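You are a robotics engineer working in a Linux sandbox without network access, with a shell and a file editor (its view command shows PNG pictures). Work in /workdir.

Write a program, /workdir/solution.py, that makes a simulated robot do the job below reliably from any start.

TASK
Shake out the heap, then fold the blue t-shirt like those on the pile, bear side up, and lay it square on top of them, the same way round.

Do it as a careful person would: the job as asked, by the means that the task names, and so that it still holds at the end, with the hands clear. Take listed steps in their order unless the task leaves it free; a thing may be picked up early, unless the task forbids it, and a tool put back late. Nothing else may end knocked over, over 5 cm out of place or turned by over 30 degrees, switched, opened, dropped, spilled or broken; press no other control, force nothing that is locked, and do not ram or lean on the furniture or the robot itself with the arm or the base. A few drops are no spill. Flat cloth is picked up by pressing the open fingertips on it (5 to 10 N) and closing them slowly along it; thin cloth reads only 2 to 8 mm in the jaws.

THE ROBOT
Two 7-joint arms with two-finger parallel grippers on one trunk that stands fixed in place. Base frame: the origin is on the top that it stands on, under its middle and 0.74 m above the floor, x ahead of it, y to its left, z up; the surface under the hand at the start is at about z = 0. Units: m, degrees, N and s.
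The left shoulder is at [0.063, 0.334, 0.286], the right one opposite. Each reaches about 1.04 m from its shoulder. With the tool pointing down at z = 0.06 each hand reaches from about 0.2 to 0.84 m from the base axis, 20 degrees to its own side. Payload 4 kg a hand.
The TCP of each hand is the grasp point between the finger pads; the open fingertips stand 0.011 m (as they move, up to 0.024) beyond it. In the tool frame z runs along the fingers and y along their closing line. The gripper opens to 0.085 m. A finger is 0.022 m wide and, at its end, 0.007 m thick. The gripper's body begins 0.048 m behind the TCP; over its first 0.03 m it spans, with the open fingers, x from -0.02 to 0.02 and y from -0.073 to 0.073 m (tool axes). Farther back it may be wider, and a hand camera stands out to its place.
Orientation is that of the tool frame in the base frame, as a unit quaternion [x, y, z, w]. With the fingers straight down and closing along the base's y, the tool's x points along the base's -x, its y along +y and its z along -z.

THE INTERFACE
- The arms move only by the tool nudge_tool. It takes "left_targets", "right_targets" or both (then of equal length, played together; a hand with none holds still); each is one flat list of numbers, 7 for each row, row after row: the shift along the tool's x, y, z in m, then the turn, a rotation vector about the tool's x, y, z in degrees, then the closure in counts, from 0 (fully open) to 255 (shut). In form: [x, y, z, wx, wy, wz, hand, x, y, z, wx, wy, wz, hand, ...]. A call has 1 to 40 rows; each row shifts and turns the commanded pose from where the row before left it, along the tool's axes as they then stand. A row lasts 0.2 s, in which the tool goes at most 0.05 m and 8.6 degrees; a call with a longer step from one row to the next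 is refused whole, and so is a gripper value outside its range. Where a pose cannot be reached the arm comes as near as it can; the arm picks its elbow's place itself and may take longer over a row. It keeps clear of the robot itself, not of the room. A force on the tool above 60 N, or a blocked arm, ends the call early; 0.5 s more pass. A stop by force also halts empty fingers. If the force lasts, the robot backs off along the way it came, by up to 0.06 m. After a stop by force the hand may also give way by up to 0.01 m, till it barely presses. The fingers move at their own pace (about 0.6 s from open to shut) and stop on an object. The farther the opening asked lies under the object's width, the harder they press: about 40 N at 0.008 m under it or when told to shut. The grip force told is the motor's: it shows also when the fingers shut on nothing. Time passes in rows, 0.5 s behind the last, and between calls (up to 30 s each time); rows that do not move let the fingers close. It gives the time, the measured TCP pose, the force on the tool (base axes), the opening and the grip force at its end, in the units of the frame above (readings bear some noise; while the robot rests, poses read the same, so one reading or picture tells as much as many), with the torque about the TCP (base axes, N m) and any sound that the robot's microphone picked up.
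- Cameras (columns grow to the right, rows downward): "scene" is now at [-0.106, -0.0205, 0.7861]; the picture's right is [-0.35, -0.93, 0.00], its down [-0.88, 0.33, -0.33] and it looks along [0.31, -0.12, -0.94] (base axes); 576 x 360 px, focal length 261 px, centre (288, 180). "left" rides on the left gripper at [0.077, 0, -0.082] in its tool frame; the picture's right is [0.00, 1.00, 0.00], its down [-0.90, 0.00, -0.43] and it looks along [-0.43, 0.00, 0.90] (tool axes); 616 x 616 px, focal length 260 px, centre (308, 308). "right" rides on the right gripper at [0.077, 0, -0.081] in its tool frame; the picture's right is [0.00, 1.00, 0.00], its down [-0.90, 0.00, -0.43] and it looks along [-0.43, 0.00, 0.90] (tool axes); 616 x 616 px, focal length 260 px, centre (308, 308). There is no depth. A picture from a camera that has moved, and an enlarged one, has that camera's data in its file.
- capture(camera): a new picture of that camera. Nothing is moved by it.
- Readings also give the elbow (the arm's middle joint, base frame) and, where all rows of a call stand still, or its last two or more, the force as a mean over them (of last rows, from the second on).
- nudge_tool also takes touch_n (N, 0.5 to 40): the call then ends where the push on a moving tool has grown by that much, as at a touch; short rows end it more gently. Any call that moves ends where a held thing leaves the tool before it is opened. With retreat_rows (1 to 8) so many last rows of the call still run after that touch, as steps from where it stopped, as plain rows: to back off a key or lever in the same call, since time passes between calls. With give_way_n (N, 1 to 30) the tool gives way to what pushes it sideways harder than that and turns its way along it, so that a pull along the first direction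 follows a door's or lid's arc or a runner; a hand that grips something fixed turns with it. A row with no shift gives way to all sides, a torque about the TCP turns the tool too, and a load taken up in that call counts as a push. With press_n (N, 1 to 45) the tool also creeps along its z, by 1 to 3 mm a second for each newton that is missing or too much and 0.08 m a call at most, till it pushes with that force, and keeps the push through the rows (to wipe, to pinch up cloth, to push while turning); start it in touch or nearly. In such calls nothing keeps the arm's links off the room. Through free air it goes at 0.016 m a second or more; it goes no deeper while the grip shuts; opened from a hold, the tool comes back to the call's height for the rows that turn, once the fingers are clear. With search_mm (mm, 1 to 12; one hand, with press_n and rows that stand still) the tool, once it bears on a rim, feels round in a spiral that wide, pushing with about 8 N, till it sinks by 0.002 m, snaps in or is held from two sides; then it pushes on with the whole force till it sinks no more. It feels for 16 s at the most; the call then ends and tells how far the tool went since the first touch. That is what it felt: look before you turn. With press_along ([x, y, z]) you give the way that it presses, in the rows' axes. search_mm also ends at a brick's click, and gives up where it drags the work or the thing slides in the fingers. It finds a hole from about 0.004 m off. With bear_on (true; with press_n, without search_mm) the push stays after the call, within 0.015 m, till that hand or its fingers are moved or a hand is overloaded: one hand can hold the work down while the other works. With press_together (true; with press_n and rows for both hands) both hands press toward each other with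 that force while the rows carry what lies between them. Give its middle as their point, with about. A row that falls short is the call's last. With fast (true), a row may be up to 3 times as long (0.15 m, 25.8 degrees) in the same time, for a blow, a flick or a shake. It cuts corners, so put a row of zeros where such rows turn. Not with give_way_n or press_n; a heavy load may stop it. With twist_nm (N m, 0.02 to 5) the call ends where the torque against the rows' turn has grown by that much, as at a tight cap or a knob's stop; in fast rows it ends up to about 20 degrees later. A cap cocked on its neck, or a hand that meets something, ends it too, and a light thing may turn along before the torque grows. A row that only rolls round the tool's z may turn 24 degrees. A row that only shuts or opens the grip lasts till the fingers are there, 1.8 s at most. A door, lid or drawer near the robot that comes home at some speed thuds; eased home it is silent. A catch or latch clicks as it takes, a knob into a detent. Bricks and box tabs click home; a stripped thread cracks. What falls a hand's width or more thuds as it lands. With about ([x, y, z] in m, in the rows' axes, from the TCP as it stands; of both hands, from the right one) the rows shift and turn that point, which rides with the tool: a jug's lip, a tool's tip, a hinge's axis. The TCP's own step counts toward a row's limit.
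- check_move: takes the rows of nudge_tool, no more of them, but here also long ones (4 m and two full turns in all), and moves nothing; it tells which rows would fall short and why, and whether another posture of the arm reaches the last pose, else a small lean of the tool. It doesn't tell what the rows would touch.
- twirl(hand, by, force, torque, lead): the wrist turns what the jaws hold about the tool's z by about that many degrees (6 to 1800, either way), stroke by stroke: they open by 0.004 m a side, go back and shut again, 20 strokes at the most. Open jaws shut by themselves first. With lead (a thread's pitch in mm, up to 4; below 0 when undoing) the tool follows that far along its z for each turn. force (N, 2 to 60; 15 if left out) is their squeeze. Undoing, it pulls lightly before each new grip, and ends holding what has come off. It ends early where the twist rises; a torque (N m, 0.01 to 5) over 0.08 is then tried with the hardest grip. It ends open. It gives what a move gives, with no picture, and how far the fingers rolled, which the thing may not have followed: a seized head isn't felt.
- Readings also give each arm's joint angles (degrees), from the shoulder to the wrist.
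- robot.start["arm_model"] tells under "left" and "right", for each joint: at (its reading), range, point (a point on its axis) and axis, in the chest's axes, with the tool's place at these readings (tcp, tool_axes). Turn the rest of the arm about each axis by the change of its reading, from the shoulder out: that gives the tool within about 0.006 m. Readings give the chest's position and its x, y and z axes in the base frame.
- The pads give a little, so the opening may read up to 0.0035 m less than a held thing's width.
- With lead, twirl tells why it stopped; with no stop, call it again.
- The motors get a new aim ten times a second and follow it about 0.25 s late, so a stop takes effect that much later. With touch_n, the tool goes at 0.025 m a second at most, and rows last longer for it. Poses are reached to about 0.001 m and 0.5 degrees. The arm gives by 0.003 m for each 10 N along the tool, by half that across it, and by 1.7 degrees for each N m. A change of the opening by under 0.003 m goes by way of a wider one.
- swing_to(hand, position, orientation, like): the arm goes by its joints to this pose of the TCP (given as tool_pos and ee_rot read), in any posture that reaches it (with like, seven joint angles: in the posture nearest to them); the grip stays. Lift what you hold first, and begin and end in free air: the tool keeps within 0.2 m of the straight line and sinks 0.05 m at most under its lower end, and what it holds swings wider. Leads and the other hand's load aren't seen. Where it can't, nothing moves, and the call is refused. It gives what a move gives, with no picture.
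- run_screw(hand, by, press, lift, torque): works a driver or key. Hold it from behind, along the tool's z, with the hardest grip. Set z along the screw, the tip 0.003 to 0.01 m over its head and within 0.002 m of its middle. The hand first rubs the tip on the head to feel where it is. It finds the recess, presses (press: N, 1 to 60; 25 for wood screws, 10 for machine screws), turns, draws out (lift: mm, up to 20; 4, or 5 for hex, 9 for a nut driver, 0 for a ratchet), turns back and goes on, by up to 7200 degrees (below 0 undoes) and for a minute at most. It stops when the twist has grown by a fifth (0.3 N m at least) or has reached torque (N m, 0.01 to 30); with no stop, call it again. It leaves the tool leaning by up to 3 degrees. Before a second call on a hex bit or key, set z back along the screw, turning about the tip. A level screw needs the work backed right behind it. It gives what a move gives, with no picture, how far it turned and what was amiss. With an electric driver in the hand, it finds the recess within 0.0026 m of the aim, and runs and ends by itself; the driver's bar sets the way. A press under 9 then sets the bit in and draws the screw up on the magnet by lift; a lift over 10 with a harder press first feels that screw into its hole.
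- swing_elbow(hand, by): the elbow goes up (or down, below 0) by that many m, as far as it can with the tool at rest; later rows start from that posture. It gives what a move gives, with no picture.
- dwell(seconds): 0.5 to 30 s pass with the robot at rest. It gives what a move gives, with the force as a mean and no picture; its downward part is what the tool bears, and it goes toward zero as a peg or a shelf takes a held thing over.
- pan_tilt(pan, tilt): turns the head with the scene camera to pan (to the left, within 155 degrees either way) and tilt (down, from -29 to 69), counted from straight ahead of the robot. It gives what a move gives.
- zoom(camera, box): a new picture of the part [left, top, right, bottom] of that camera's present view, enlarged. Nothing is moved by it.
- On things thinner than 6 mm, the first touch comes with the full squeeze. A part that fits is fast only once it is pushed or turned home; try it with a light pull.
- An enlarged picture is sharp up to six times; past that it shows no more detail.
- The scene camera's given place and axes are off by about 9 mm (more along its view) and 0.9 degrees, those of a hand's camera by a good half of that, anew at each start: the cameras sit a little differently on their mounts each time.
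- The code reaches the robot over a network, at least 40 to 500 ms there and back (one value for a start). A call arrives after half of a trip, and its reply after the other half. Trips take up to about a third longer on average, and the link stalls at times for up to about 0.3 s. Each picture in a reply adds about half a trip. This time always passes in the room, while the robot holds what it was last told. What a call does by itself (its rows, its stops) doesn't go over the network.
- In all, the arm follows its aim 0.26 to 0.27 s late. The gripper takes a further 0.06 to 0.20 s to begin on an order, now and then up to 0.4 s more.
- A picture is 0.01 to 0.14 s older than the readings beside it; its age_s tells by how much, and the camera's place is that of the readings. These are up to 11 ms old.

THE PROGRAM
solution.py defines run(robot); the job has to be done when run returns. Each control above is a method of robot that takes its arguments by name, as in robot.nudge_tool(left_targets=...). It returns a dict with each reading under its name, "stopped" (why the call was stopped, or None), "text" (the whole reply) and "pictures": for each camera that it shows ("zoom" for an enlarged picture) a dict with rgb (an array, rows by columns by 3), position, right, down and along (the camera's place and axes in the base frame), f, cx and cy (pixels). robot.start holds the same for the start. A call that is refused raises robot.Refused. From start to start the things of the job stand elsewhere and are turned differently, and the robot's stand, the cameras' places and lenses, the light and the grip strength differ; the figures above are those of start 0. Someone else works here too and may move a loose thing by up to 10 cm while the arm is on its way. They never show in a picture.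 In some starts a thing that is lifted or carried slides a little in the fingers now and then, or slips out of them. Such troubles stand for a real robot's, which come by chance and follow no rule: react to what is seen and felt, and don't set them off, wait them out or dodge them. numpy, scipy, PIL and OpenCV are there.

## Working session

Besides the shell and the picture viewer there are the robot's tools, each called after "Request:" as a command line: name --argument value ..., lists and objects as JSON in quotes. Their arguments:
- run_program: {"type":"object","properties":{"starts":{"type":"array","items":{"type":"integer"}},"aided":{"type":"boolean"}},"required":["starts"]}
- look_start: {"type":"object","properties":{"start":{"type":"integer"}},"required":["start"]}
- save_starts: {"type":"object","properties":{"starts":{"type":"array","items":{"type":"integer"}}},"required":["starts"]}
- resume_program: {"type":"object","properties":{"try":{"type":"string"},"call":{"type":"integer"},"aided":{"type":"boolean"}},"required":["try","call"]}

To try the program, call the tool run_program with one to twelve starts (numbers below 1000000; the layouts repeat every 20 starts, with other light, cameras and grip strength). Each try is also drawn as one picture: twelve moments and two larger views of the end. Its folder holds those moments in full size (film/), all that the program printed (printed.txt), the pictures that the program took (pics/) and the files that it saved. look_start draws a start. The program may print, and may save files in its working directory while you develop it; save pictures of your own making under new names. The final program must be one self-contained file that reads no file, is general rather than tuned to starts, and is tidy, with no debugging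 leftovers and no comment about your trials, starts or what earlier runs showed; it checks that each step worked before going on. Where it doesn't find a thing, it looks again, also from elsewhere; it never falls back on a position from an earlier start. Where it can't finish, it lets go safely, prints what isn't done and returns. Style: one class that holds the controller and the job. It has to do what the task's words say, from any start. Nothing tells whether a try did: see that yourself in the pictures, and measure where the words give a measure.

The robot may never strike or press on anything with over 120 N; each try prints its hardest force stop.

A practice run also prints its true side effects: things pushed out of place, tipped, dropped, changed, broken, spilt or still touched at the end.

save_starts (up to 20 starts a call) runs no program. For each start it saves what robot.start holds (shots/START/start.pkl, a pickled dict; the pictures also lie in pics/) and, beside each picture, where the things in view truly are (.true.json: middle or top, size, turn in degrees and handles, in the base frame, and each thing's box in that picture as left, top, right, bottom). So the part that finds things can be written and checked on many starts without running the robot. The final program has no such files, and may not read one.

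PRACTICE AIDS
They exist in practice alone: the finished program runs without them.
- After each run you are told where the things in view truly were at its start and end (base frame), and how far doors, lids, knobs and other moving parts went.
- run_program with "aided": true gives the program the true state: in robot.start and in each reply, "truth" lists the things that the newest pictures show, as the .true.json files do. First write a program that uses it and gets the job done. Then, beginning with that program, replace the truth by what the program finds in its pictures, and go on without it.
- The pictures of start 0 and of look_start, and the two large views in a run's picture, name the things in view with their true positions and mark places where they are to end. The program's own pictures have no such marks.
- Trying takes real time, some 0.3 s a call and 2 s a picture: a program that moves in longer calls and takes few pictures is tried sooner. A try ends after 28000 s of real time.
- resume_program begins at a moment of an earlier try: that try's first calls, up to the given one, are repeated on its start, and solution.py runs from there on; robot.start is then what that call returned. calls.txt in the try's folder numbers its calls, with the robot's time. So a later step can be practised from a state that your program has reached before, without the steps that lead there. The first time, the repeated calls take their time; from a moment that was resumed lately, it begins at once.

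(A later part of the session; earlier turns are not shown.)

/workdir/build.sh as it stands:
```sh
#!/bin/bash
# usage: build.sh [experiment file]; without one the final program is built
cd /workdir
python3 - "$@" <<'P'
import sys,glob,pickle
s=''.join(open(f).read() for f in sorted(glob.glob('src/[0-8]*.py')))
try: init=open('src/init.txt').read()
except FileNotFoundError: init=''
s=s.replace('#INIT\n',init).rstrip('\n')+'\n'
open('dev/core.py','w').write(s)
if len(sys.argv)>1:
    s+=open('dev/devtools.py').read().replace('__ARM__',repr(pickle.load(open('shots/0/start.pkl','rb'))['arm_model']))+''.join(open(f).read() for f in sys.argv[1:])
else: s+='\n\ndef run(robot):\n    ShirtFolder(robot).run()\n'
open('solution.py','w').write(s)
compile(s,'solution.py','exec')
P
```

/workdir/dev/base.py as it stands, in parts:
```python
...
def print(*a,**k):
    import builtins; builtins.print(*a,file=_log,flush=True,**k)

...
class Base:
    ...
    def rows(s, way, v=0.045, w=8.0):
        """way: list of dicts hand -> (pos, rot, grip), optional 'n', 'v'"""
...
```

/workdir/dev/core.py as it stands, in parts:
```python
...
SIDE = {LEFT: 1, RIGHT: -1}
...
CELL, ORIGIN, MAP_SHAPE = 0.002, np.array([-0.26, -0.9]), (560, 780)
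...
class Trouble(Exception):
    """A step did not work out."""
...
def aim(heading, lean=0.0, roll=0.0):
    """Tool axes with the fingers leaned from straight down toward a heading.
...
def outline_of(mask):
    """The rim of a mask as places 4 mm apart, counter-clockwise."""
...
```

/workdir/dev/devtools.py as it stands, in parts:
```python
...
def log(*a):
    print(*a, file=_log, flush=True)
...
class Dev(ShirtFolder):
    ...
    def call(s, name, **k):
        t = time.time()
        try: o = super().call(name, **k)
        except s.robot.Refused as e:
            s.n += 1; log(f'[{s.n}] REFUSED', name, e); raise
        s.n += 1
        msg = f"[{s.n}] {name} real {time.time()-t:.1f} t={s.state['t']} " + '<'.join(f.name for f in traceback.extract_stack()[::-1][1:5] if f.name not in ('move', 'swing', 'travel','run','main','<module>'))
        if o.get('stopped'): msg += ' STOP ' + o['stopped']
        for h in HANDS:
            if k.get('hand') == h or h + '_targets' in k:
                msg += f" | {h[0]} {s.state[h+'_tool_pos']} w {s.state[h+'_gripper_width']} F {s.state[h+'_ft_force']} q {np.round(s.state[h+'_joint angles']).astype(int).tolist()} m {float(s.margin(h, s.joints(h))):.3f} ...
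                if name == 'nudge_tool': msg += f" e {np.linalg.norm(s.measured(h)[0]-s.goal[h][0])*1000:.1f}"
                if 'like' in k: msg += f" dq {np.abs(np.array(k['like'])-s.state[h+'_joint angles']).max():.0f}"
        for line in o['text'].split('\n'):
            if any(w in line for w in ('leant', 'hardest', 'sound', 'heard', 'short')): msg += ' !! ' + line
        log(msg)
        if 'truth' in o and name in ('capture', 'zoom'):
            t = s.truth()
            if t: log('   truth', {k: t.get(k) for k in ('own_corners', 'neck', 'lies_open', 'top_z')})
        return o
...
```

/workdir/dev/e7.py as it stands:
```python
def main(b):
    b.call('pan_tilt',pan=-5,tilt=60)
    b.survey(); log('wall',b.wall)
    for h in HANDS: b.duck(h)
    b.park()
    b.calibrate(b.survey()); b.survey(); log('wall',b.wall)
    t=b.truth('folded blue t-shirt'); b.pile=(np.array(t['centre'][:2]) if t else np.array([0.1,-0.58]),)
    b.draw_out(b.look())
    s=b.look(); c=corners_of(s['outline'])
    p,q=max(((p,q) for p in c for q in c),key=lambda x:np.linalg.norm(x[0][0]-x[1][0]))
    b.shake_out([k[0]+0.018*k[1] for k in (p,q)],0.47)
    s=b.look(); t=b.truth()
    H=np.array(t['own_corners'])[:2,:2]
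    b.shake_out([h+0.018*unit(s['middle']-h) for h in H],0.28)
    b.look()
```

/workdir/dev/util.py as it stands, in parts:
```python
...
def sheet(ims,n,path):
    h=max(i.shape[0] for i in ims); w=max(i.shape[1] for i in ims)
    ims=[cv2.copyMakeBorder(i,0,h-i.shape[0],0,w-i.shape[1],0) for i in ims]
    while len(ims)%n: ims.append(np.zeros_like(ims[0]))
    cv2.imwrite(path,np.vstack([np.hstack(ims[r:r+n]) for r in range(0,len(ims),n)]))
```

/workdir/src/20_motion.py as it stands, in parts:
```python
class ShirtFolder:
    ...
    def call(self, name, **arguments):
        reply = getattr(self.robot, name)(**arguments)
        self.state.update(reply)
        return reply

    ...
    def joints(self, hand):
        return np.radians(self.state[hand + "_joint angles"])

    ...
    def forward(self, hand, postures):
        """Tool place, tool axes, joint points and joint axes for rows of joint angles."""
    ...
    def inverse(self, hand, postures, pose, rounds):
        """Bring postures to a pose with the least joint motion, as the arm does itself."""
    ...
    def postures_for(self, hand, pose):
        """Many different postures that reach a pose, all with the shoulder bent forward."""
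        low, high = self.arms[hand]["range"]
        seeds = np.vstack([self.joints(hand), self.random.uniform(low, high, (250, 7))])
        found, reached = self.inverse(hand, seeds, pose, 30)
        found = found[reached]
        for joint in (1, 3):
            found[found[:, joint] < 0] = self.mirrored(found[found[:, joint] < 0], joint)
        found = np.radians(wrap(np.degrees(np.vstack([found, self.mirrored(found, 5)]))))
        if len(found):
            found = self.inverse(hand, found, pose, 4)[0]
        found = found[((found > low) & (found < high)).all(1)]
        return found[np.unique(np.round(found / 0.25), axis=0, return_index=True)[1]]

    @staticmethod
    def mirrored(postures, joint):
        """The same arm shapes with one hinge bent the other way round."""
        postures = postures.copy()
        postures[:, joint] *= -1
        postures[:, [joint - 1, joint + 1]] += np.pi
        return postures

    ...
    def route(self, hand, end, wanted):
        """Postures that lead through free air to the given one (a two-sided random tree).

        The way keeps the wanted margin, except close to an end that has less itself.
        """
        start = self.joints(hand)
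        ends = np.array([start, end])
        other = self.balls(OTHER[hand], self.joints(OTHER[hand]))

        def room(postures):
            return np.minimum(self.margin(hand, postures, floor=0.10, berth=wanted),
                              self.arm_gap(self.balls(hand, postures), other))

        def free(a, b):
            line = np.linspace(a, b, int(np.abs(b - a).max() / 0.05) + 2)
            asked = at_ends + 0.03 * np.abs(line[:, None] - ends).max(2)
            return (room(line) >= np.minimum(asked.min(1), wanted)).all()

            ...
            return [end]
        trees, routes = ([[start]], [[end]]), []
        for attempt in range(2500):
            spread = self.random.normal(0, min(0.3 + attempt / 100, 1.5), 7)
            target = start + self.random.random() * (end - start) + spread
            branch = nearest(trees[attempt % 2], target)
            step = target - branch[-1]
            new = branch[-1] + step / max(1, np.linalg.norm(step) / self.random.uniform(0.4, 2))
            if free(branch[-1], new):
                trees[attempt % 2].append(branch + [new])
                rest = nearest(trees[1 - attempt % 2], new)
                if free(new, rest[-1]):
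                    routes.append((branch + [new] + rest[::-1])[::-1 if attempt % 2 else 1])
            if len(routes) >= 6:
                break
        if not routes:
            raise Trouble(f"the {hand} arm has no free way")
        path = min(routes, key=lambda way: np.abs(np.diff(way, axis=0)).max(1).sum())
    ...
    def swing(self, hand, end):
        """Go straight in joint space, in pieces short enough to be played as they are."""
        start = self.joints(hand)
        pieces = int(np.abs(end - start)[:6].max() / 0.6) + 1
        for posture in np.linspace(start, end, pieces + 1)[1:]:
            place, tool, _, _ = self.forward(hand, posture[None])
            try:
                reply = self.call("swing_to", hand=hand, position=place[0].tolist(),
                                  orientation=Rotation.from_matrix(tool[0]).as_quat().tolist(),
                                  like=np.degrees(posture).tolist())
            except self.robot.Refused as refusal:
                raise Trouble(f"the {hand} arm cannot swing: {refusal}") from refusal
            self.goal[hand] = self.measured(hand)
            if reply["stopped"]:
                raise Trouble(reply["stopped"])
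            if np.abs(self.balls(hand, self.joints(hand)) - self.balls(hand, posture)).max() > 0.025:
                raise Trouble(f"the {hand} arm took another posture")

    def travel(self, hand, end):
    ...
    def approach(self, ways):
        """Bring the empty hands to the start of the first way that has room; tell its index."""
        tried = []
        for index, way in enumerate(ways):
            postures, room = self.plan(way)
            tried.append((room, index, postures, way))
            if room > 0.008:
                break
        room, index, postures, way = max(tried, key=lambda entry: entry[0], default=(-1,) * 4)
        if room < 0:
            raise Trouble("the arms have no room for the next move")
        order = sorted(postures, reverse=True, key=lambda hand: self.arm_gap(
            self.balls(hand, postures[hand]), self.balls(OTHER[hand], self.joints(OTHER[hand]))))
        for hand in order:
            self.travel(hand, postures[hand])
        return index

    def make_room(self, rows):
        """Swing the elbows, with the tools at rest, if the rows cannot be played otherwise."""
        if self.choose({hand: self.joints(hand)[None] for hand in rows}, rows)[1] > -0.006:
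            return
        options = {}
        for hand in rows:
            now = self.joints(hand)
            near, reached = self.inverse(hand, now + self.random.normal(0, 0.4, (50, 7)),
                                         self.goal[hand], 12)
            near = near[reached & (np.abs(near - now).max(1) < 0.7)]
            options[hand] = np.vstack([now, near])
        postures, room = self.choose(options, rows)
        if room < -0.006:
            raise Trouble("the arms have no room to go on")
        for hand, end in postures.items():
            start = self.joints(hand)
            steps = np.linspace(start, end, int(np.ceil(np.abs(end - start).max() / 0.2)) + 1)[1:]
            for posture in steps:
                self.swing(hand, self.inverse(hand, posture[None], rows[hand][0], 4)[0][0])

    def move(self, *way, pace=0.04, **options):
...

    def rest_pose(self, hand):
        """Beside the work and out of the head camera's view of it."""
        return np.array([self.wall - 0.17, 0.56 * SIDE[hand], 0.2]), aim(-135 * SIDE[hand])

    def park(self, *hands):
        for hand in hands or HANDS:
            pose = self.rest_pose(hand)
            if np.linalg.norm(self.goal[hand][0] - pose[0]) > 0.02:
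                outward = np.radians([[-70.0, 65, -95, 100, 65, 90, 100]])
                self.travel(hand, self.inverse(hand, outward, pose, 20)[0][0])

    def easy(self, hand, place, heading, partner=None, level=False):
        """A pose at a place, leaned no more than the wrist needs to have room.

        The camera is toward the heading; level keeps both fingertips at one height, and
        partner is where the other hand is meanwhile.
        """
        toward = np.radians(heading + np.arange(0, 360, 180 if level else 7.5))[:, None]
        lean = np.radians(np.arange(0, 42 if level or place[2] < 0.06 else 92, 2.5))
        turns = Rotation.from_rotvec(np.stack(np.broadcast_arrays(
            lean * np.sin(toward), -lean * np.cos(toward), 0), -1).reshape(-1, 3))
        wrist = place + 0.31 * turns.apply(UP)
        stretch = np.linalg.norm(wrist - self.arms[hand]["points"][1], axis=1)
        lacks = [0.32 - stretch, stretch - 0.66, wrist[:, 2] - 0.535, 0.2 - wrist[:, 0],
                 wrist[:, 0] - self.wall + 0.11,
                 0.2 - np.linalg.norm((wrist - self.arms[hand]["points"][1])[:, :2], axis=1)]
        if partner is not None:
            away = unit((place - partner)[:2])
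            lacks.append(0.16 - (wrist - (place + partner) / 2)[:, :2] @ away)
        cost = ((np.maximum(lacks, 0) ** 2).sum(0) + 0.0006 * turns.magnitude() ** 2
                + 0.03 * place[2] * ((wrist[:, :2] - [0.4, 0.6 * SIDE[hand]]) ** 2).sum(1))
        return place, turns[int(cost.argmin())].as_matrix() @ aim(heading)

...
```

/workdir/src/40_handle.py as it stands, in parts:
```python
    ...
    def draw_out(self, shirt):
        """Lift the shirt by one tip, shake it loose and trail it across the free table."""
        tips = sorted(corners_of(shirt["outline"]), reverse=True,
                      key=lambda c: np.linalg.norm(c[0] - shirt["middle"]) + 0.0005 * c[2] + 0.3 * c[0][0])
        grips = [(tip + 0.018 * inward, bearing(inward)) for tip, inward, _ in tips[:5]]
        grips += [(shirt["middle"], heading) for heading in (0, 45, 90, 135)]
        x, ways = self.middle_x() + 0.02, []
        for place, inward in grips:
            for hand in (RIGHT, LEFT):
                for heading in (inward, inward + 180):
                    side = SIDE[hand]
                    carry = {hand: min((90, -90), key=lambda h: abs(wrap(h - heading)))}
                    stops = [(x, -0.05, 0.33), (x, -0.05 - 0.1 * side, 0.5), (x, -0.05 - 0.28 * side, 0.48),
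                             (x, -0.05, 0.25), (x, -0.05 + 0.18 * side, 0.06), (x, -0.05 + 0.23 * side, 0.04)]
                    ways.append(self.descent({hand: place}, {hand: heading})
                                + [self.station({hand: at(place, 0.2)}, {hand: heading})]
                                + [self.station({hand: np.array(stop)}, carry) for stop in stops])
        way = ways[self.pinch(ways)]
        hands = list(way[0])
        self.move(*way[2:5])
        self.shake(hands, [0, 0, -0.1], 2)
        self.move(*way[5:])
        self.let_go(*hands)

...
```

```bash
cd /workdir && python3 - <<'P'
s=open('src/20_motion.py').read()
def rep(a,b):
    global s
    assert s.count(a)==1,a
    s=s.replace(a,b)
rep('''        found = found[((found > low) & (found < high)).all(1)]
''','''        found = found[((found > low) & (found < high)).all(1) & self.bent(found)]
''')
rep('''    @staticmethod
    def mirrored(''','''    @staticmethod
    def bent(postures):
        """Whether shoulder and wrist are far enough from straight for a swing to end there."""
        return (np.abs(postures[..., 1]) > 0.15) & (np.abs(postures[..., 5]) > 0.5)

    @staticmethod
    def mirrored(''')
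rep('''            if free(branch[-1], new):
''','''            if self.bent(new) and free(branch[-1], new):
''')
rep('''        start = self.joints(hand)
        pieces = int(np.abs(end - start)[:6].max() / 0.6) + 1
        for posture in np.linspace(start, end, pieces + 1)[1:]:
            place''','''        posture = self.joints(hand)
        line = np.linspace(posture, end, 60)[1:-1]
        line = np.vstack([line[self.bent(line)], end])
        while len(line):
            index = max((np.abs(line - posture)[:, :6].max(1) < 0.65).sum(), 1)
            posture, line = line[index - 1], line[index:]
            place''')
rep(".max() > 0.025:\n                raise Trouble(f\"the {hand} arm took",".max() > 0.055:\n                raise Trouble(f\"the {hand} arm took")
rep('''        for hand in order:
            self.travel(hand, postures[hand])
        return index
''','''        for hand in order:
            self.travel(hand, postures[hand])
            if room < 0.025:
                self.set_elbow(hand, postures[hand])
        return index

    def elbow_rise(self, hand, postures):
        """How much higher the elbow is in other postures; 0 where it would go more sideways."""
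        elbows = self.forward(hand, np.vstack([self.joints(hand), postures]))[2][:, 3]
        shifts = elbows[1:] - elbows[0]
        return shifts[:, 2] * (np.abs(shifts[:, 2]) > 0.4 * np.linalg.norm(shifts, axis=1))

    def set_elbow(self, hand, posture):
        rise = float(self.elbow_rise(hand, posture)[0])
        if abs(rise) > 0.008:
            self.call("swing_elbow", hand=hand, by=rise)
''')
rep('''            near = near[reached & (np.abs(near - now).max(1) < 0.7)]
''','''            near = near[reached & (np.abs(near - now).max(1) < 0.7) & (self.elbow_rise(hand, near) != 0)]
''')
rep('''        for hand, end in postures.items():
            start = self.joints(hand)
            steps = np.linspace(start, end, int(np.ceil(np.abs(end - start).max() / 0.2)) + 1)[1:]
            for posture in steps:
                self.swing(hand, self.inverse(hand, posture[None], rows[hand][0], 4)[0][0])
''','''        for hand, posture in postures.items():
            self.set_elbow(hand, posture)
''')
a=s.index('    def rest_pose'); b=s.index('    def easy')
s=s[:a]+'''    def park(self, *hands):
        """Go beside the work and out of the head camera's view, the wrist bent as it is."""
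        for hand in hands or HANDS:
            pose = np.array([self.wall - 0.18, 0.56 * SIDE[hand], 0.2]), aim(-135 * SIDE[hand])
            if np.linalg.norm(self.goal[hand][0] - pose[0]) > 0.03:
                now = self.joints(hand)
                rest = self.inverse(hand, np.radians([[-70.0, 65, -95, 100, 65, 90, 100]]), pose, 20)[0][0]
                if now[5] < 0:
                    rest[4:6] = rest[4] - np.pi, -rest[5]
                self.travel(hand, np.r_[rest[:6], np.clip(now[6], -2, 2)])

'''+s[b:]
open('src/20_motion.py','w').write(s)
s=open('src/40_handle.py').read()
rep("tip + 0.018 * inward","tip + 0.024 * inward")
open('src/40_handle.py','w').write(s)
s=open('dev/e7.py').read()
rep("k[0]+0.018*k[1]","k[0]+0.026*k[1]")
open('dev/e7.py','w').write(s)
P
./build.sh dev/e7.py
cat > dev/lg.sh <<'E'
#!/bin/bash
# compact log of a try
grep -v "plan room\|swing_to.*\(park\|approach\)\|^   route" /workdir/runs/$1/log.txt | sed -n "/${2:-calibration}/,\$p" | grep -v "^  File\|^    " | sed 's/ real [0-9.]*//; s/ q \[[^]]*\]//g; s/stopped in row/row/; s/; the commanded pose[^|]*//; s/the force on the tool changed by as much as was asked/touch/; s/own_corners/C/' | cut -c1-${3:-260}
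E
chmod +x dev/lg.sh
```

```text
(no output)
```

Request:
run_program --starts '[0,1,2,13,14,5,9,3]' --aided true

```text
start 0: the program ran to its end; ended at 57 s after 31 calls; force stops 0; side effects: none; picture: runs/011_start0/film.png
truly, at the start (base frame, m): blue t-shirt middle [0.109, -0.093, 0.032], its own corners (two of the hem, then the upper outer ends) [[0.105, -0.014, 0.001], [0.114, -0.086, 0.001], [0.011, -0.142, 0.001], [0.186, -0.038, 0.001]], the middle of its top edge [0.087, -0.177, 0.005], 20% lying open; folded blue t-shirt middle [0.07, -0.556, 0.04], turned -79.0 degrees; folded blue t-shirt middle [0.081, -0.544, 0.019], turned -82.0 degrees; stacking board middle [0.075, -0.55, 0.005], turned -81.0 degrees
truly, at the end (base frame, m): blue t-shirt middle [0.109, -0.093, 0.032], its own corners (two of the hem, then the upper outer ends) [[0.105, -0.014, 0.001], [0.114, -0.086, 0.001], [0.011, -0.142, 0.001], [0.186, -0.038, 0.001]], the middle of its top edge [0.087, -0.177, 0.005], 20% lying open; guest towel middle [0.347, 0.449, 0.023], its own corners [[0.472, 0.478, 0.001], [0.359, 0.491, 0.004], [0.201, 0.506, 0.003], [0.334, 0.407, 0.017]], 18% lying open
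^^^^^
  File "solution.py", line 483, in move
    self.make_room(self.trace(self.goal, way, pace))
    ~~~~~~~~~~~~~~^^^^^^^^^^^^^^^^^^^^^^^^^^^^^^^^^^
  File "solution.py", line 477, in make_room
    raise Trouble("the arms have no room to go on")
<run_path>.Trouble: the arms have no room to go on

start 1: the program ran to its end; ended at 237 s after 112 calls; force stops 0; side effects: tee is still touched; picture: runs/011_start1/film.png
truly, at the start (base frame, m): blue t-shirt middle [0.041, -0.137, 0.032], its own corners (two of the hem, then the upper outer ends) [[0.046, -0.216, 0.001], [0.036, -0.144, 0.001], [0.139, -0.088, 0.001], [-0.036, -0.192, 0.001]], the middle of its top edge [0.063, -0.053, 0.005], 21% lying open; folded blue t-shirt middle [-0.011, -0.568, 0.04], turned -112.0 degrees
truly, at the end (base frame, m): blue t-shirt middle [0.342, -0.099, 0.313], its own corners (two of the hem, then the upper outer ends) [[0.34, 0.098, 0.396], [0.339, -0.157, 0.408], [0.372, -0.139, 0.086], [0.307, -0.069, 0.289]], the middle of its top edge [0.366, -0.205, 0.248], 15% lying open
^^^^^
  File "solution.py", line 483, in move
    self.make_room(self.trace(self.goal, way, pace))
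    ~~~~~~~~~~~~~~^^^^^^^^^^^^^^^^^^^^^^^^^^^^^^^^^^
  File "solution.py", line 477, in make_room
    raise Trouble("the arms have no room to go on")
<run_path>.Trouble: the arms have no room to go on

start 2: the program ran to its end; ended at 231 s after 99 calls; force stops 0; side effects: tee is still touched; picture: runs/011_start2/film.png
truly, at the start (base frame, m): blue t-shirt middle [0.191, -0.187, 0.032], its own corners (two of the hem, then the upper outer ends) [[0.195, -0.266, 0.001], [0.186, -0.194, 0.001], [0.289, -0.138, 0.001], [0.114, -0.242, 0.001]], the middle of its top edge [0.213, -0.103, 0.005], 21% lying open; folded blue t-shirt middle [0.253, -0.599, 0.04], turned -69.0 degrees; folded blue t-shirt middle [0.261, -0.591, 0.019], turned -72.0 degrees; stacking board middle [0.256, -0.593, 0.005], turned -71.0 degrees
truly, at the end (base frame, m): blue t-shirt middle [0.42, 0.129, 0.172], its own corners (two of the hem, then the upper outer ends) [[0.419, 0.141, 0.39], [0.457, 0.152, 0.155], [0.409, 0.08, 0.007], [0.353, 0.196, 0.128]], the middle of its top edge [0.38, 0.152, 0.022], 12% lying open; guest towel middle [0.447, 0.344, 0.02], its own corners [[0.572, 0.378, 0.001], [0.459, 0.39, 0.004], [0.302, 0.406, 0.003], [0.436, 0.262, 0.001]], 21% lying open
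s, span)
                    ~~~~~~~~~~^^^^^^^^^^^^^^
  File "solution.py", line 771, in hoist
    self.check_hold(*HANDS)
    ~~~~~~~~~~~~~~~^^^^^^^^
  File "solution.py", line 696, in check_hold
    raise Trouble(f"the {hand} hand holds no cloth")
<run_path>.Trouble: the right hand holds no cloth

start 13: the program ran to its end; ended at 216 s after 108 calls; force stops 0; side effects: none; picture: runs/011_start13/film.png
truly, at the start (base frame, m): blue t-shirt middle [0.041, -0.137, 0.032], its own corners (two of the hem, then the upper outer ends) [[0.045, -0.216, 0.001], [0.036, -0.144, 0.001], [0.139, -0.088, 0.001], [-0.036, -0.192, 0.001]], the middle of its top edge [0.063, -0.053, 0.005], 21% lying open; folded blue t-shirt middle [0.074, -0.551, 0.04], turned -76.0 degrees; folded blue t-shirt middle [0.084, -0.539, 0.019], turned -78.0 degrees; stacking board middle [0.078, -0.546, 0.005], turned -77.0 degrees
truly, at the end (base frame, m): blue t-shirt middle [0.419, -0.137, 0.009], its own corners (two of the hem, then the upper outer ends) [[0.535, 0.118, 0.011], [0.534, -0.158, 0.019], [0.211, -0.252, 0.005], [0.374, -0.148, 0.016]], the middle of its top edge [0.381, -0.247, 0.002], 45% lying open; guest towel middle [0.297, 0.399, 0.023], its own corners [[0.422, 0.428, 0.001], [0.309, 0.44, 0.004], [0.151, 0.456, 0.003], [0.284, 0.356, 0.017]], 18% lying open; folded blue t-shirt middle [0.074, -0.551, 0.04], turned -76.0 degrees; folded blue t-shirt middle [0.084, -0.539, 0.019], turned -78.0 degrees; stacking board middle [0.078, -0.546, 0.005], turned -77.0 degrees

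start 14: the program ran to its end; ended at 257 s after 112 calls; force stops 0; side effects: none; picture: runs/011_start14/film.png
truly, at the start (base frame, m): blue t-shirt middle [0.159, -0.043, 0.032], its own corners (two of the hem, then the upper outer ends) [[0.155, 0.036, 0.001], [0.164, -0.036, 0.001], [0.061, -0.092, 0.001], [0.236, 0.012, 0.001]], the middle of its top edge [0.137, -0.127, 0.005], 20% lying open; folded blue t-shirt middle [0.194, -0.525, 0.04], turned -91.0 degrees; folded blue t-shirt middle [0.204, -0.523, 0.019], turned -94.0 degrees; stacking board middle [0.199, -0.52, 0.005], turned -93.0 degrees
truly, at the end (base frame, m): blue t-shirt middle [0.492, -0.095, 0.013], its own corners (two of the hem, then the upper outer ends) [[0.621, -0.148, 0.002], [0.604, 0.115, 0.004], [0.489, -0.102, 0.001], [0.304, -0.203, 0.011]], the middle of its top edge [0.45, -0.217, 0.007], 44% lying open; guest towel middle [0.397, 0.499, 0.023], its own corners [[0.522, 0.528, 0.001], [0.409, 0.541, 0.004], [0.251, 0.556, 0.003], [0.384, 0.457, 0.017]], 18% lying open; folded blue t-shirt middle [0.194, -0.525, 0.04], turned -91.0 degrees; folded blue t-shirt middle [0.204, -0.523, 0.019], turned -94.0 degrees; stacking board middle [0.199, -0.52, 0.005], turned -93.0 degrees

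start 5: the program ran to its end; ended at 247 s after 113 calls; force stops 0; side effects: none; picture: runs/011_start5/film.png
truly, at the start (base frame, m): blue t-shirt middle [0.041, -0.137, 0.032], its own corners (two of the hem, then the upper outer ends) [[0.046, -0.216, 0.001], [0.036, -0.144, 0.001], [0.139, -0.088, 0.001], [-0.036, -0.192, 0.001]], the middle of its top edge [0.063, -0.053, 0.005], 21% lying open
truly, at the end (base frame, m): blue t-shirt middle [0.312, -0.034, 0.005], its own corners (two of the hem, then the upper outer ends) [[0.527, 0.124, 0.019], [0.528, -0.174, 0.024], [0.209, -0.184, 0.01], [0.177, 0.118, 0.025]], the middle of its top edge [0.147, -0.039, 0.002], 87% lying open; guest towel middle [0.297, 0.399, 0.023], its own corners [[0.422, 0.428, 0.001], [0.309, 0.441, 0.004], [0.151, 0.456, 0.003], [0.284, 0.357, 0.017]], 18% lying open; folded blue t-shirt middle [0.001, -0.635, 0.04], turned -81.0 degrees; folded blue t-shirt middle [0.013, -0.624, 0.019], turned -83.0 degrees; stacking board middle [0.006, -0.63, 0.005], turned -82.0 degrees

start 9: the program ran to its end; ended at 51 s after 29 calls; force stops 0; side effects: none; picture: runs/011_start9/film.png
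truly, at the start (base frame, m): blue t-shirt middle [0.109, -0.093, 0.032], its own corners (two of the hem, then the upper outer ends) [[0.105, -0.014, 0.001], [0.114, -0.086, 0.001], [0.011, -0.142, 0.001], [0.186, -0.038, 0.001]], the middle of its top edge [0.087, -0.177, 0.005], 20% lying open; folded blue t-shirt middle [0.072, -0.561, 0.04], turned -73.0 degrees; folded blue t-shirt middle [0.082, -0.55, 0.019], turned -75.0 degrees; stacking board middle [0.076, -0.555, 0.005], turned -74.0 degrees
truly, at the end (base frame, m): blue t-shirt middle [0.109, -0.093, 0.032], its own corners (two of the hem, then the upper outer ends) [[0.105, -0.014, 0.001], [0.114, -0.086, 0.001], [0.011, -0.142, 0.001], [0.186, -0.038, 0.001]], the middle of its top edge [0.087, -0.177, 0.005], 20% lying open; guest towel middle [0.347, 0.449, 0.023], its own corners [[0.472, 0.478, 0.001], [0.359, 0.491, 0.004], [0.201, 0.506, 0.003], [0.334, 0.407, 0.017]], 18% lying open
^^^^^
  File "solution.py", line 483, in move
    self.make_room(self.trace(self.goal, way, pace))
    ~~~~~~~~~~~~~~^^^^^^^^^^^^^^^^^^^^^^^^^^^^^^^^^^
  File "solution.py", line 477, in make_room
    raise Trouble("the arms have no room to go on")
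<run_path>.Trouble: the arms have no room to go on

start 3: the program ran to its end; ended at 226 s after 105 calls; force stops 0; side effects: none; picture: runs/011_start3/film.png
truly, at the start (base frame, m): blue t-shirt middle [0.191, -0.187, 0.032], its own corners (two of the hem, then the upper outer ends) [[0.195, -0.266, 0.001], [0.186, -0.194, 0.001], [0.289, -0.138, 0.001], [0.114, -0.242, 0.001]], the middle of its top edge [0.213, -0.103, 0.005], 21% lying open; folded blue t-shirt middle [0.246, -0.612, 0.04], turned -119.0 degrees; folded blue t-shirt middle [0.255, -0.608, 0.019], turned -122.0 degrees; stacking board middle [0.253, -0.61, 0.005], turned -121.0 degrees
truly, at the end (base frame, m): blue t-shirt middle [0.515, -0.145, 0.011], its own corners (two of the hem, then the upper outer ends) [[0.601, 0.106, 0.002], [0.644, -0.176, 0.01], [0.311, -0.208, 0.003], [0.441, -0.139, 0.024]], the middle of its top edge [0.462, -0.211, 0.001], 37% lying open; guest towel middle [0.447, 0.346, 0.022], its own corners [[0.572, 0.378, 0.001], [0.459, 0.39, 0.004], [0.301, 0.406, 0.003], [0.432, 0.287, 0.001]], 19% lying open; folded blue t-shirt middle [0.246, -0.612, 0.04], turned -119.0 degrees; folded blue t-shirt middle [0.255, -0.608, 0.019], turned -122.0 degrees; stacking board middle [0.253, -0.61, 0.005], turned -121.0 degrees
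```

```bash
cd /workdir && cat > dev/maps.py <<'P'
import sys,glob,pickle,numpy as np,cv2,os
sys.path.insert(0,'/workdir/dev')
from core import *
import util
def load(f):
    d=pickle.load(open(f,'rb')); d['rgb']=cv2.imdecode(d['png'],1)
    for k in ('mask','bear'): d[k]=np.unpackbits(d[k])[:MAP_SHAPE[0]*MAP_SHAPE[1]].reshape(MAP_SHAPE)>0
    d['name']=f.split('/')[-2].replace('start','s')+':'+os.path.basename(f)[3:6]
    return d
def view(d,scale=1.0,x0=0.0,x1=0.72,y0=-0.42,y1=0.34,extra=None,rim=True):
    im=d['rgb'][...,::-1]
    i0,j0=((np.array([x0,y0])-ORIGIN)/CELL).round().astype(int); i1,j1=((np.array([x1,y1])-ORIGIN)/CELL).round().astype(int)
    im=cv2.resize(im[i0:i1,j0:j1][::-1,::-1],None,fx=scale,fy=scale,interpolation=cv2.INTER_CUBIC if scale>1 else cv2.INTER_AREA)
    px=lambda p:(int(((y1-p[1])/CELL-.5)*scale),int(((x1-p[0])/CELL-.5)*scale))
    if rim and d['mask'].any():
        o=outline_of(d['mask'])
        for p in o[::2]: cv2.circle(im,px(p),0,(0,255,255),-1)
    for t in d.get('truth') or []:
        if t['name']=='blue t-shirt':
            for k,c in enumerate(t['own_corners']): cv2.circle(im,px(c),3,(0,0,255) if k<2 else (0,200,0),1)
            cv2.circle(im,px(t['neck']),3,(255,0,255),1)
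    if extra: extra(im,px)
    cv2.putText(im,d['name'],(2,im.shape[0]-4),0,0.4,(255,255,255),1)
    return im
if __name__=='__main__':
    fs=[f for a in sys.argv[3:] for f in sorted(glob.glob(f'/workdir/runs/{a}/map*.pkl') if '/' not in a else glob.glob(f'/workdir/runs/{a}.pkl'))]
    util.sheet([view(load(f),float(sys.argv[1])) for f in fs],int(sys.argv[2]),'/workdir/pics/a.png')
P
python3 dev/maps.py 0.75 4 011_start13 011_start14 011_start3 011_start5 011_start1 011_start2
```

```text
(no output)
```

View /workdir/pics/a.png

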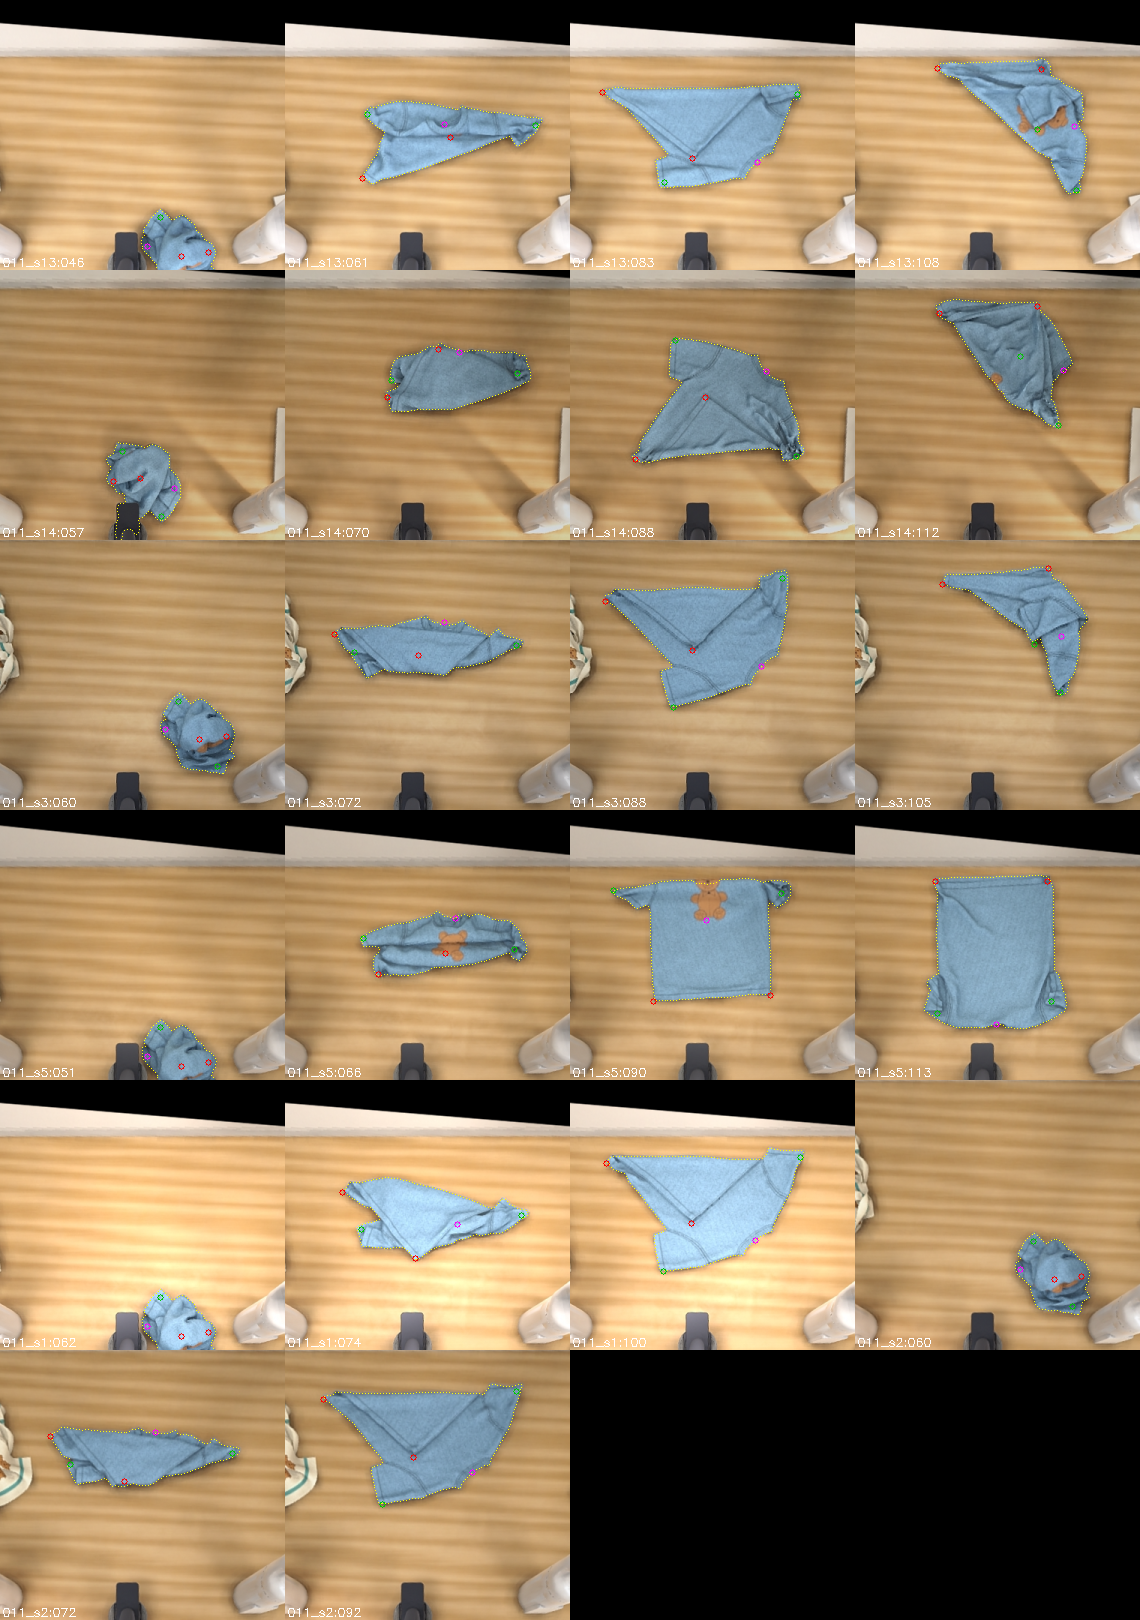

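```bash
cd /workdir/dev && cat > t.py <<'P'
from maps import *
ims=[]
for f,x0 in (('011_start14/map088',0.15),('011_start3/map088',0.22),('011_start5/map090',0.12),('011_start5/map113',0.11)):
    d=load('../runs/'+f+'.pkl')
    def g(im,px):
        for x in np.arange(0,0.75,0.05):
            cv2.putText(im,'%.2f'%x,(0,px((x,0))[1]),0,0.35,(255,255,255),1)
            for y in np.arange(-0.4,0.35,0.05): cv2.circle(im,px((x,y)),1,(0,0,0),-1); cv2.putText(im,'%.2f'%y,(px((0,y))[0]-14,10),0,0.35,(255,255,255),1)
    ims.append(view(d,2.2,x0,x0+0.45,-0.34,0.28,g,rim=False))
    print([ (t['own_corners'],t['neck'],t.get('size'),t['lies_open']) for t in d['truth'] if t['name']=='blue t-shirt'], d['mask'].sum()*CELL**2)
util.sheet(ims,2,'../pics/a.png')
print(d['truth'])
P
python3 t.py
```

```text
[([[0.379, -0.021, 0.011], [0.213, 0.165, 0.007], [0.532, 0.057, 0.008], [0.223, -0.266, 0.027]], [0.447, -0.185, 0.002], None, 0.66)] 0.096672
[([[0.555, 0.245, 0.015], [0.424, 0.012, 0.021], [0.615, -0.228, 0.013], [0.273, 0.062, 0.008]], [0.381, -0.171, 0.002], None, 0.69)] 0.10282
[([[0.208, 0.116, 0.004], [0.224, -0.195, 0.003], [0.497, -0.224, 0.026], [0.504, 0.222, 0.001]], [0.425, -0.026, 0.002], None, 0.7)] 0.107112
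[([[0.527, 0.124, 0.019], [0.528, -0.174, 0.024], [0.209, -0.184, 0.01], [0.177, 0.118, 0.025]], [0.147, -0.039, 0.002], None, 0.87)] 0.130436
[{'name': 'blue t-shirt', 'centre': [0.312, -0.034, 0.005], 'corners': [[0.185, 0.159, 0.004], [0.183, -0.221, 0.007], [0.535, -0.177, 0.017], [0.533, 0.125, 0.011]], 'top_z': 0.027, 'own_corners': [[0.527, 0.124, 0.019], [0.528, -0.174, 0.024], [0.209, -0.184, 0.01], [0.177, 0.118, 0.025]], 'lies_open': 0.87, 'neck': [0.147, -0.039, 0.002]}, {'name': 'guest towel', 'centre': [0.297, 0.399, 0.023], 'corners': [[0.151, 0.456, 0.003], [0.161, 0.386, 0.024], [0.414, 0.379, 0.001], [0.422, 0.428, 0.001]], 'top_z': 0.071, 'own_corners': [[0.422, 0.428, 0.001], [0.309, 0.441, 0.004], [0.151, 0.456, 0.003], [0.284, 0.357, 0.017]], 'lies_open': 0.18}, {'name': 'folded blue t-shirt', 'centre': [0.001, -0.635, 0.04], 'size': [0.189, 0.229, 0.021], 'yaw': -81.0, 'tilt': 0, 'foot_top_z': [0.03, 0.051]}, {'name': 'folded blue t-shirt', 'centre': [0.013, -0.624, 0.019], 'size': [0.189, 0.229, 0.021], 'yaw': -83.0, 'tilt': 0, 'foot_top_z': [0.007, 0.031]}, {'name': 'stacking board', 'centre': [0.006, -0.63, 0.005], 'size': [0.25, 0.29, 0.009], 'yaw': -82.0, 'tilt': 0, 'foot_top_z': [0.0, 0.009]}]
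```

View /workdir/pics/a.png

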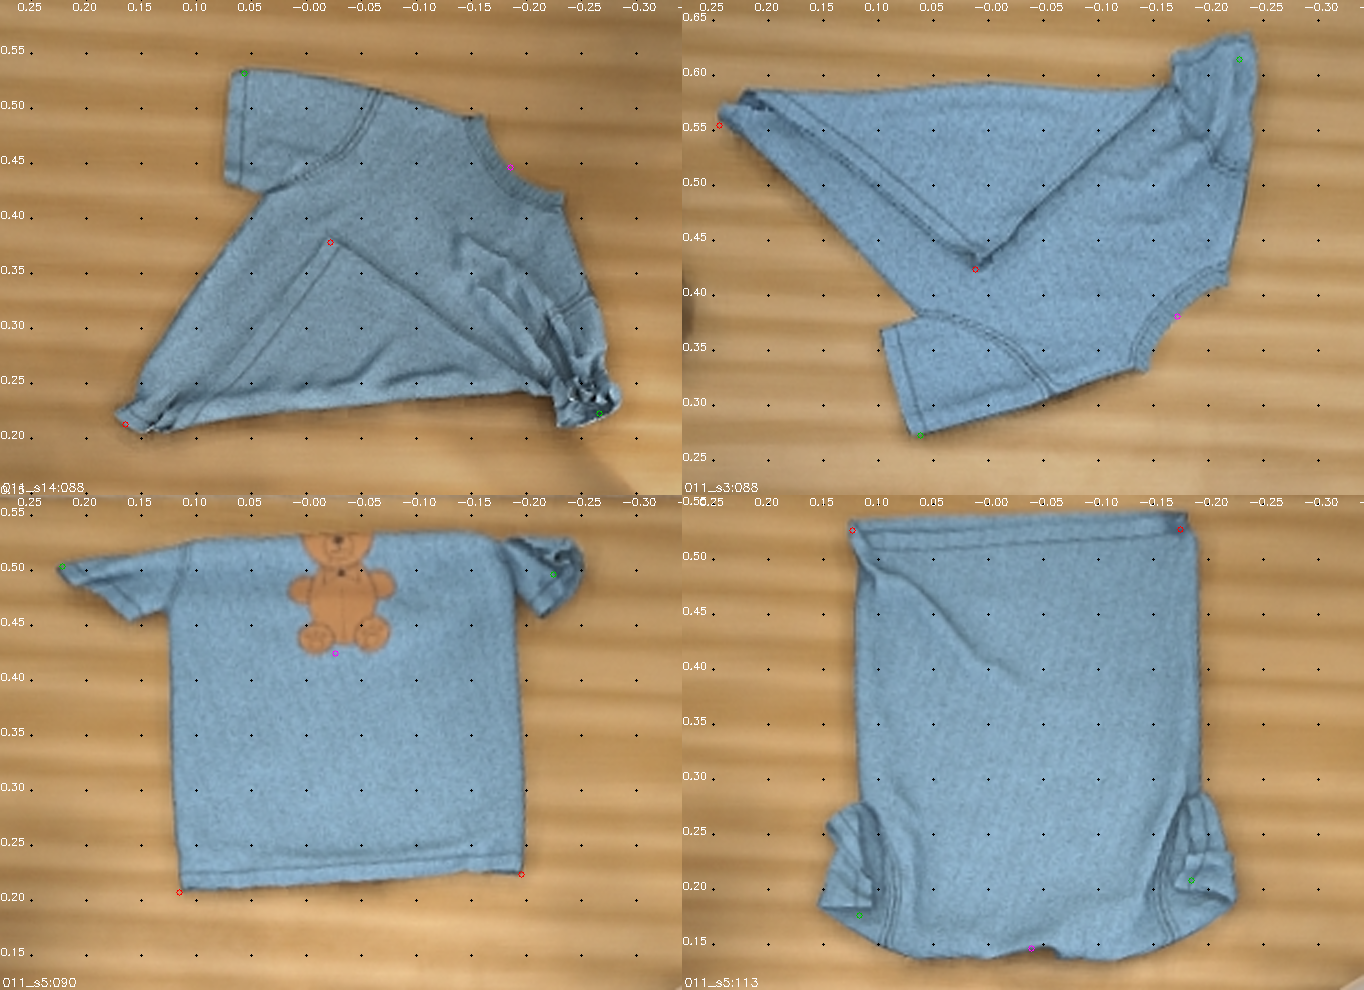

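```bash
cd /workdir && tail -n 32 runs/011_start0/log.txt | head -12 | cut -c1-200; dev/lg.sh 011_start1 "\[100\]" | tail -8; grep -A12 "^\[100\]" runs/011_start1/log.txt | cut -c1-200 | grep plan;  grep "nudge" runs/011_start1/log.txt | tail -2; grep -h swing_elbow runs/011*/log.txt | cut -c1-200;  grep -h "dq \([7-9]\|[1-9][0-9]\)$" runs/011_start*/log.txt | cut -c1-200; grep -h REFUSED runs/011*/log.txt
```

```text
   plan room -1.000 cpu 0.04
   plan room -1.000 cpu 0.04
   plan room -1.000 cpu 0.04
   route 4 cpu 0.07
[22] swing_to real 1.5 t=38.9 approach<calibrate | r [0.532, -0.7803, 0.3402] w 0.0852 F [0.1, 0.6, 0.7] q [-90, 47, -86, 96, 90, 51, -127] m 0.036 dq 3
[23] swing_to real 0.9 t=40.8 approach<calibrate | r [0.5223, -0.8289, 0.4575] w 0.0852 F [-0.4, 0.4, -0.2] q [-102, 42, -87, 99, 111, 32, -136] m 0.031 dq 1
[24] swing_to real 0.6 t=41.7 approach<calibrate | r [0.5259, -0.8336, 0.4506] w 0.0852 F [-0.3, -1.0, 0.1] q [-102, 44, -87, 98, 112, 30, -136] m 0.038 dq 1
[25] swing_to real 1.8 t=45.4 approach<calibrate | r [0.5412, -0.8213, 0.2417] w 0.0852 F [0.2, 0.1, 0.1] q [-104, 84, -70, 87, 130, -29, -152] m 0.053 dq 0
[26] swing_to real 0.7 t=46.8 approach<calibrate | r [0.5328, -0.8023, 0.2158] w 0.0852 F [-0.6, -0.9, 0.2] q [-103, 86, -64, 86, 126, -40, -150] m 0.056 dq 6
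[27] swing_to real 1.7 t=49.6 approach<calibrate | r [0.5311, -0.6236, 0.212] w 0.0852 F [-0.4, 0.2, -0.4] q [-84, 74, -47, 71, 145, -77, -120] m 0.071 dq 6
[28] swing_to real 1.8 t=53.1 approach<calibrate | r [0.5469, -0.4196, 0.14] w 0.0852 F [0.3, -0.3, -0.6] q [-44, 53, -23, 76, 159, -76, -66] m 0.019 dq 5
[29] swing_to real 0.8 t=54.4 approach<calibrate | r [0.542, -0.392, 0.1399] w 0.0852 F [0.0, 0.8, -0.1] q [-38, 50, -24, 78, 167, -74, -56] m 0.004 dq 1
[104] swing_elbow t=214.4 set_elbow<approach<pinch<hoist | l [0.4906, 0.2261, 0.1343] w 0.029 F [-0.2, -0.3, 0.8] m 0.010
[109] swing_elbow t=224.3 set_elbow<approach<pinch<hoist | r [0.3491, 0.0021, 0.1345] w 0.0281 F [0.3, -0.4, 0.1] m 0.012
[110] nudge_tool t=225.9 pinch<hoist<shake_out | l [0.4903, 0.2251, 0.0307] w 0.0384 F [1.2, 0.5, -1.1] m 0.012 e 1.3 | r [0.3485, 0.0046, 0.0299] w 0.0378 F [-0.9, 0.2, 0.0] m 0.009 e 2.2
[111] nudge_tool t=234.0 pinch<hoist<shake_out | l [0.4913, 0.2238, 0.0273] w 0.0033 F [0.3, 0.8, 7.2] m 0.011 e 3.6 | r [0.3499, 0.0061, 0.0286] w 0.009 F [1.6, -1.7, 6.1] m 0.010 e 4.0
[112] nudge_tool t=237.4 hoist<shake_out | l [0.3441, 0.102, 0.4185] w 0.0029 F [0.0, 0.0, -0.5] m 0.018 e 2.6 | r [0.3421, -0.1672, 0.4159] w 0.0045 F [-0.3, 0.6, -1.5] m -0.000 e 6.3
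Traceback (most recent call last):
<run_path>.Trouble: the arms have no room to go on

   plan room -1.000 cpu 0.06
   plan room 0.009 cpu 0.10
[111] nudge_tool real 49.0 t=234.0 pinch<hoist<shake_out | l [0.4913, 0.2238, 0.0273] w 0.0033 F [0.3, 0.8, 7.2] q [-27, 68, -72, 105, -110, -66, -128] m 0.011 e 3.6 | r [0.3499, 0.0061, 0.0286] w 0.009 F [1.6, -1.7, 6.1] q [5, 91, -98, 116, -83, -94, 118] m 0.010 e 4.0
[112] nudge_tool real 21.5 t=237.4 hoist<shake_out | l [0.3441, 0.102, 0.4185] w 0.0029 F [0.0, 0.0, -0.5] q [-58, 66, -117, 112, -165, -48, -142] m 0.018 e 2.6 | r [0.3421, -0.1672, 0.4159] w 0.0045 F [-0.3, 0.6, -1.5] q [-34, 96, -160, 111, -126, -88, 172] m -0.000 e 6.3
[66] swing_elbow real 0.6 t=115.4 set_elbow<approach<pinch<draw_out | r [0.1351, -0.0891, 0.135] w 0.0001 F [0.0, -0.7, -0.6] q [7, 92, -118, 125, 56, 94, 39] m 0.011
[104] swing_elbow real 0.7 t=214.4 set_elbow<approach<pinch<hoist | l [0.4906, 0.2261, 0.1343] w 0.029 F [-0.2, -0.3, 0.8] q [-30, 60, -82, 100, -121, -77, -122] m 0.010
[109] swing_elbow real 0.5 t=224.3 set_elbow<approach<pinch<hoist | r [0.3491, 0.0021, 0.1345] w 0.0281 F [0.3, -0.4, 0.1] q [8, 86, -114, 111, -94, -106, 118] m 0.012
[22] swing_elbow real 0.4 t=39.8 set_elbow<approach<calibrate | r [0.4679, -0.3897, 0.14] w 0.0852 F [0.9, -0.4, 0.2] q [-59, 98, -120, 92, 64, 104, 57] m 0.010
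[53] swing_elbow real 0.5 t=87.2 set_elbow<approach<pinch<draw_out | r [0.135, -0.0887, 0.1348] w 0.0 F [-0.4, 0.6, 0.0] q [0, 59, -91, 126, -138, -62, -114] m 0.042
[69] swing_elbow real 0.5 t=132.9 set_elbow<approach<pinch<hoist | l [0.2528, 0.1042, 0.1349] w 0.0001 F [0.3, -0.7, -0.5] q [-2, 60, -97, 124, -120, -80, -49] m 0.046
[86] swing_elbow real 0.4 t=170.3 set_elbow<approach<pinch<hoist | l [0.466, 0.2346, 0.1354] w 0.0283 F [0.6, -0.1, 0.3] q [-32, 61, -86, 104, -120, -78, 56] m 0.013
[90] swing_elbow real 0.5 t=178.0 set_elbow<approach<pinch<hoist | r [0.3126, 0.0037, 0.1349] w 0.0282 F [-0.3, 0.0, -0.1] q [4, 58, -88, 115, -110, -70, -61] m 0.047
[99] swing_elbow real 4.4 t=198.5 set_elbow<make_room<shake_out | l [0.343, 0.1151, 0.4203] w 0.0036 F [-0.1, -0.2, 0.3] q [-52, 77, -128, 112, -148, -56, 19] m 0.040
[25] swing_elbow real 0.6 t=53.2 set_elbow<approach<calibrate | l [0.582, 0.2501, 0.1404] w 0.0853 F [0.5, -0.7, 0.2] q [-36, 59, -55, 78, -169, -64, -88] m 0.005
[35] swing_elbow real 0.5 t=68.8 set_elbow<approach<calibrate | l [0.1918, 0.1473, 0.14] w 0.0 F [-0.3, -0.4, 0.2] q [-34, 78, -104, 134, -132, -64, -137] m 0.022
[91] swing_elbow real 0.8 t=196.8 set_elbow<approach<pinch<hoist | l [0.2223, 0.1503, 0.1352] w 0.0288 F [0.4, 1.2, 0.2] q [-9, 54, -98, 133, -125, -73, -69] m 0.023
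[94] swing_elbow real 0.9 t=208.2 set_elbow<approach<pinch<hoist | r [0.3694, -0.0361, 0.1351] w 0.0289 F [0.1, 0.2, 0.0] q [-7, 58, -81, 104, -127, -67, -140] m 0.043
[103] swing_elbow real 4.1 t=230.9 set_elbow<make_room<shake_out | r [0.4157, -0.1736, 0.4173] w 0.0033 F [-0.1, 0.3, 0.2] q [-56, 80, -128, 104, -145, -64, -151] m 0.041
[31] swing_elbow real 0.7 t=57.8 set_elbow<approach<calibrate | l [0.1804, 0.1, 0.1402] w 0.0 F [-0.1, 0.1, 0.5] q [-25, 72, -98, 133, 49, 55, 40] m 0.024
[63] swing_elbow real 0.8 t=114.1 set_elbow<approach<pinch<draw_out | r [0.2855, -0.1397, 0.1349] w 0.0 F [-0.2, 0.1, -0.8] q [-16, 57, -93, 123, -125, -74, -106] m 0.044
[32] swing_elbow real 0.5 t=55.5 set_elbow<approach<calibrate | l [0.18, 0.0997, 0.1398] w 0.0001 F [-1.0, -0.4, 0.3] q [-24, 77, -103, 133, 53, 60, 34] m 0.024
[63] swing_elbow real 0.5 t=108.2 set_elbow<approach<pinch<draw_out | r [0.2859, -0.1394, 0.1352] w 0.0 F [0.1, 0.2, 0.4] q [-15, 58, -94, 123, -124, -75, -105] m 0.049
[26] swing_elbow real 0.7 t=51.9 set_elbow<approach<calibrate | r [0.4557, -0.4, 0.1402] w 0.0855 F [0.8, -0.6, 0.2] q [-61, 98, -120, 93, 63, 105, 58] m 0.003
[58] swing_elbow real 0.6 t=105.1 set_elbow<approach<pinch<draw_out | r [0.134, -0.0898, 0.1349] w 0.0003 F [0.8, -0.9, -0.3] q [-1, 59, -89, 126, -141, -61, -109] m 0.044
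[93] swing_elbow real 0.9 t=199.7 set_elbow<approach<pinch<hoist | r [0.2367, -0.1822, 0.1348] w 0.0291 F [0.1, -0.6, -0.8] q [-12, 54, -99, 134, -125, -76, -26] m 0.020
[97] swing_elbow real 0.5 t=207.1 set_elbow<approach<pinch<hoist | l [0.2215, 0.1044, 0.1351] w 0.0285 F [0.1, -0.3, 0.3] q [2, 55, -95, 128, -123, -75, -38] m 0.027
[23] REFUSED swing_to it found no way there; nothing moved
```

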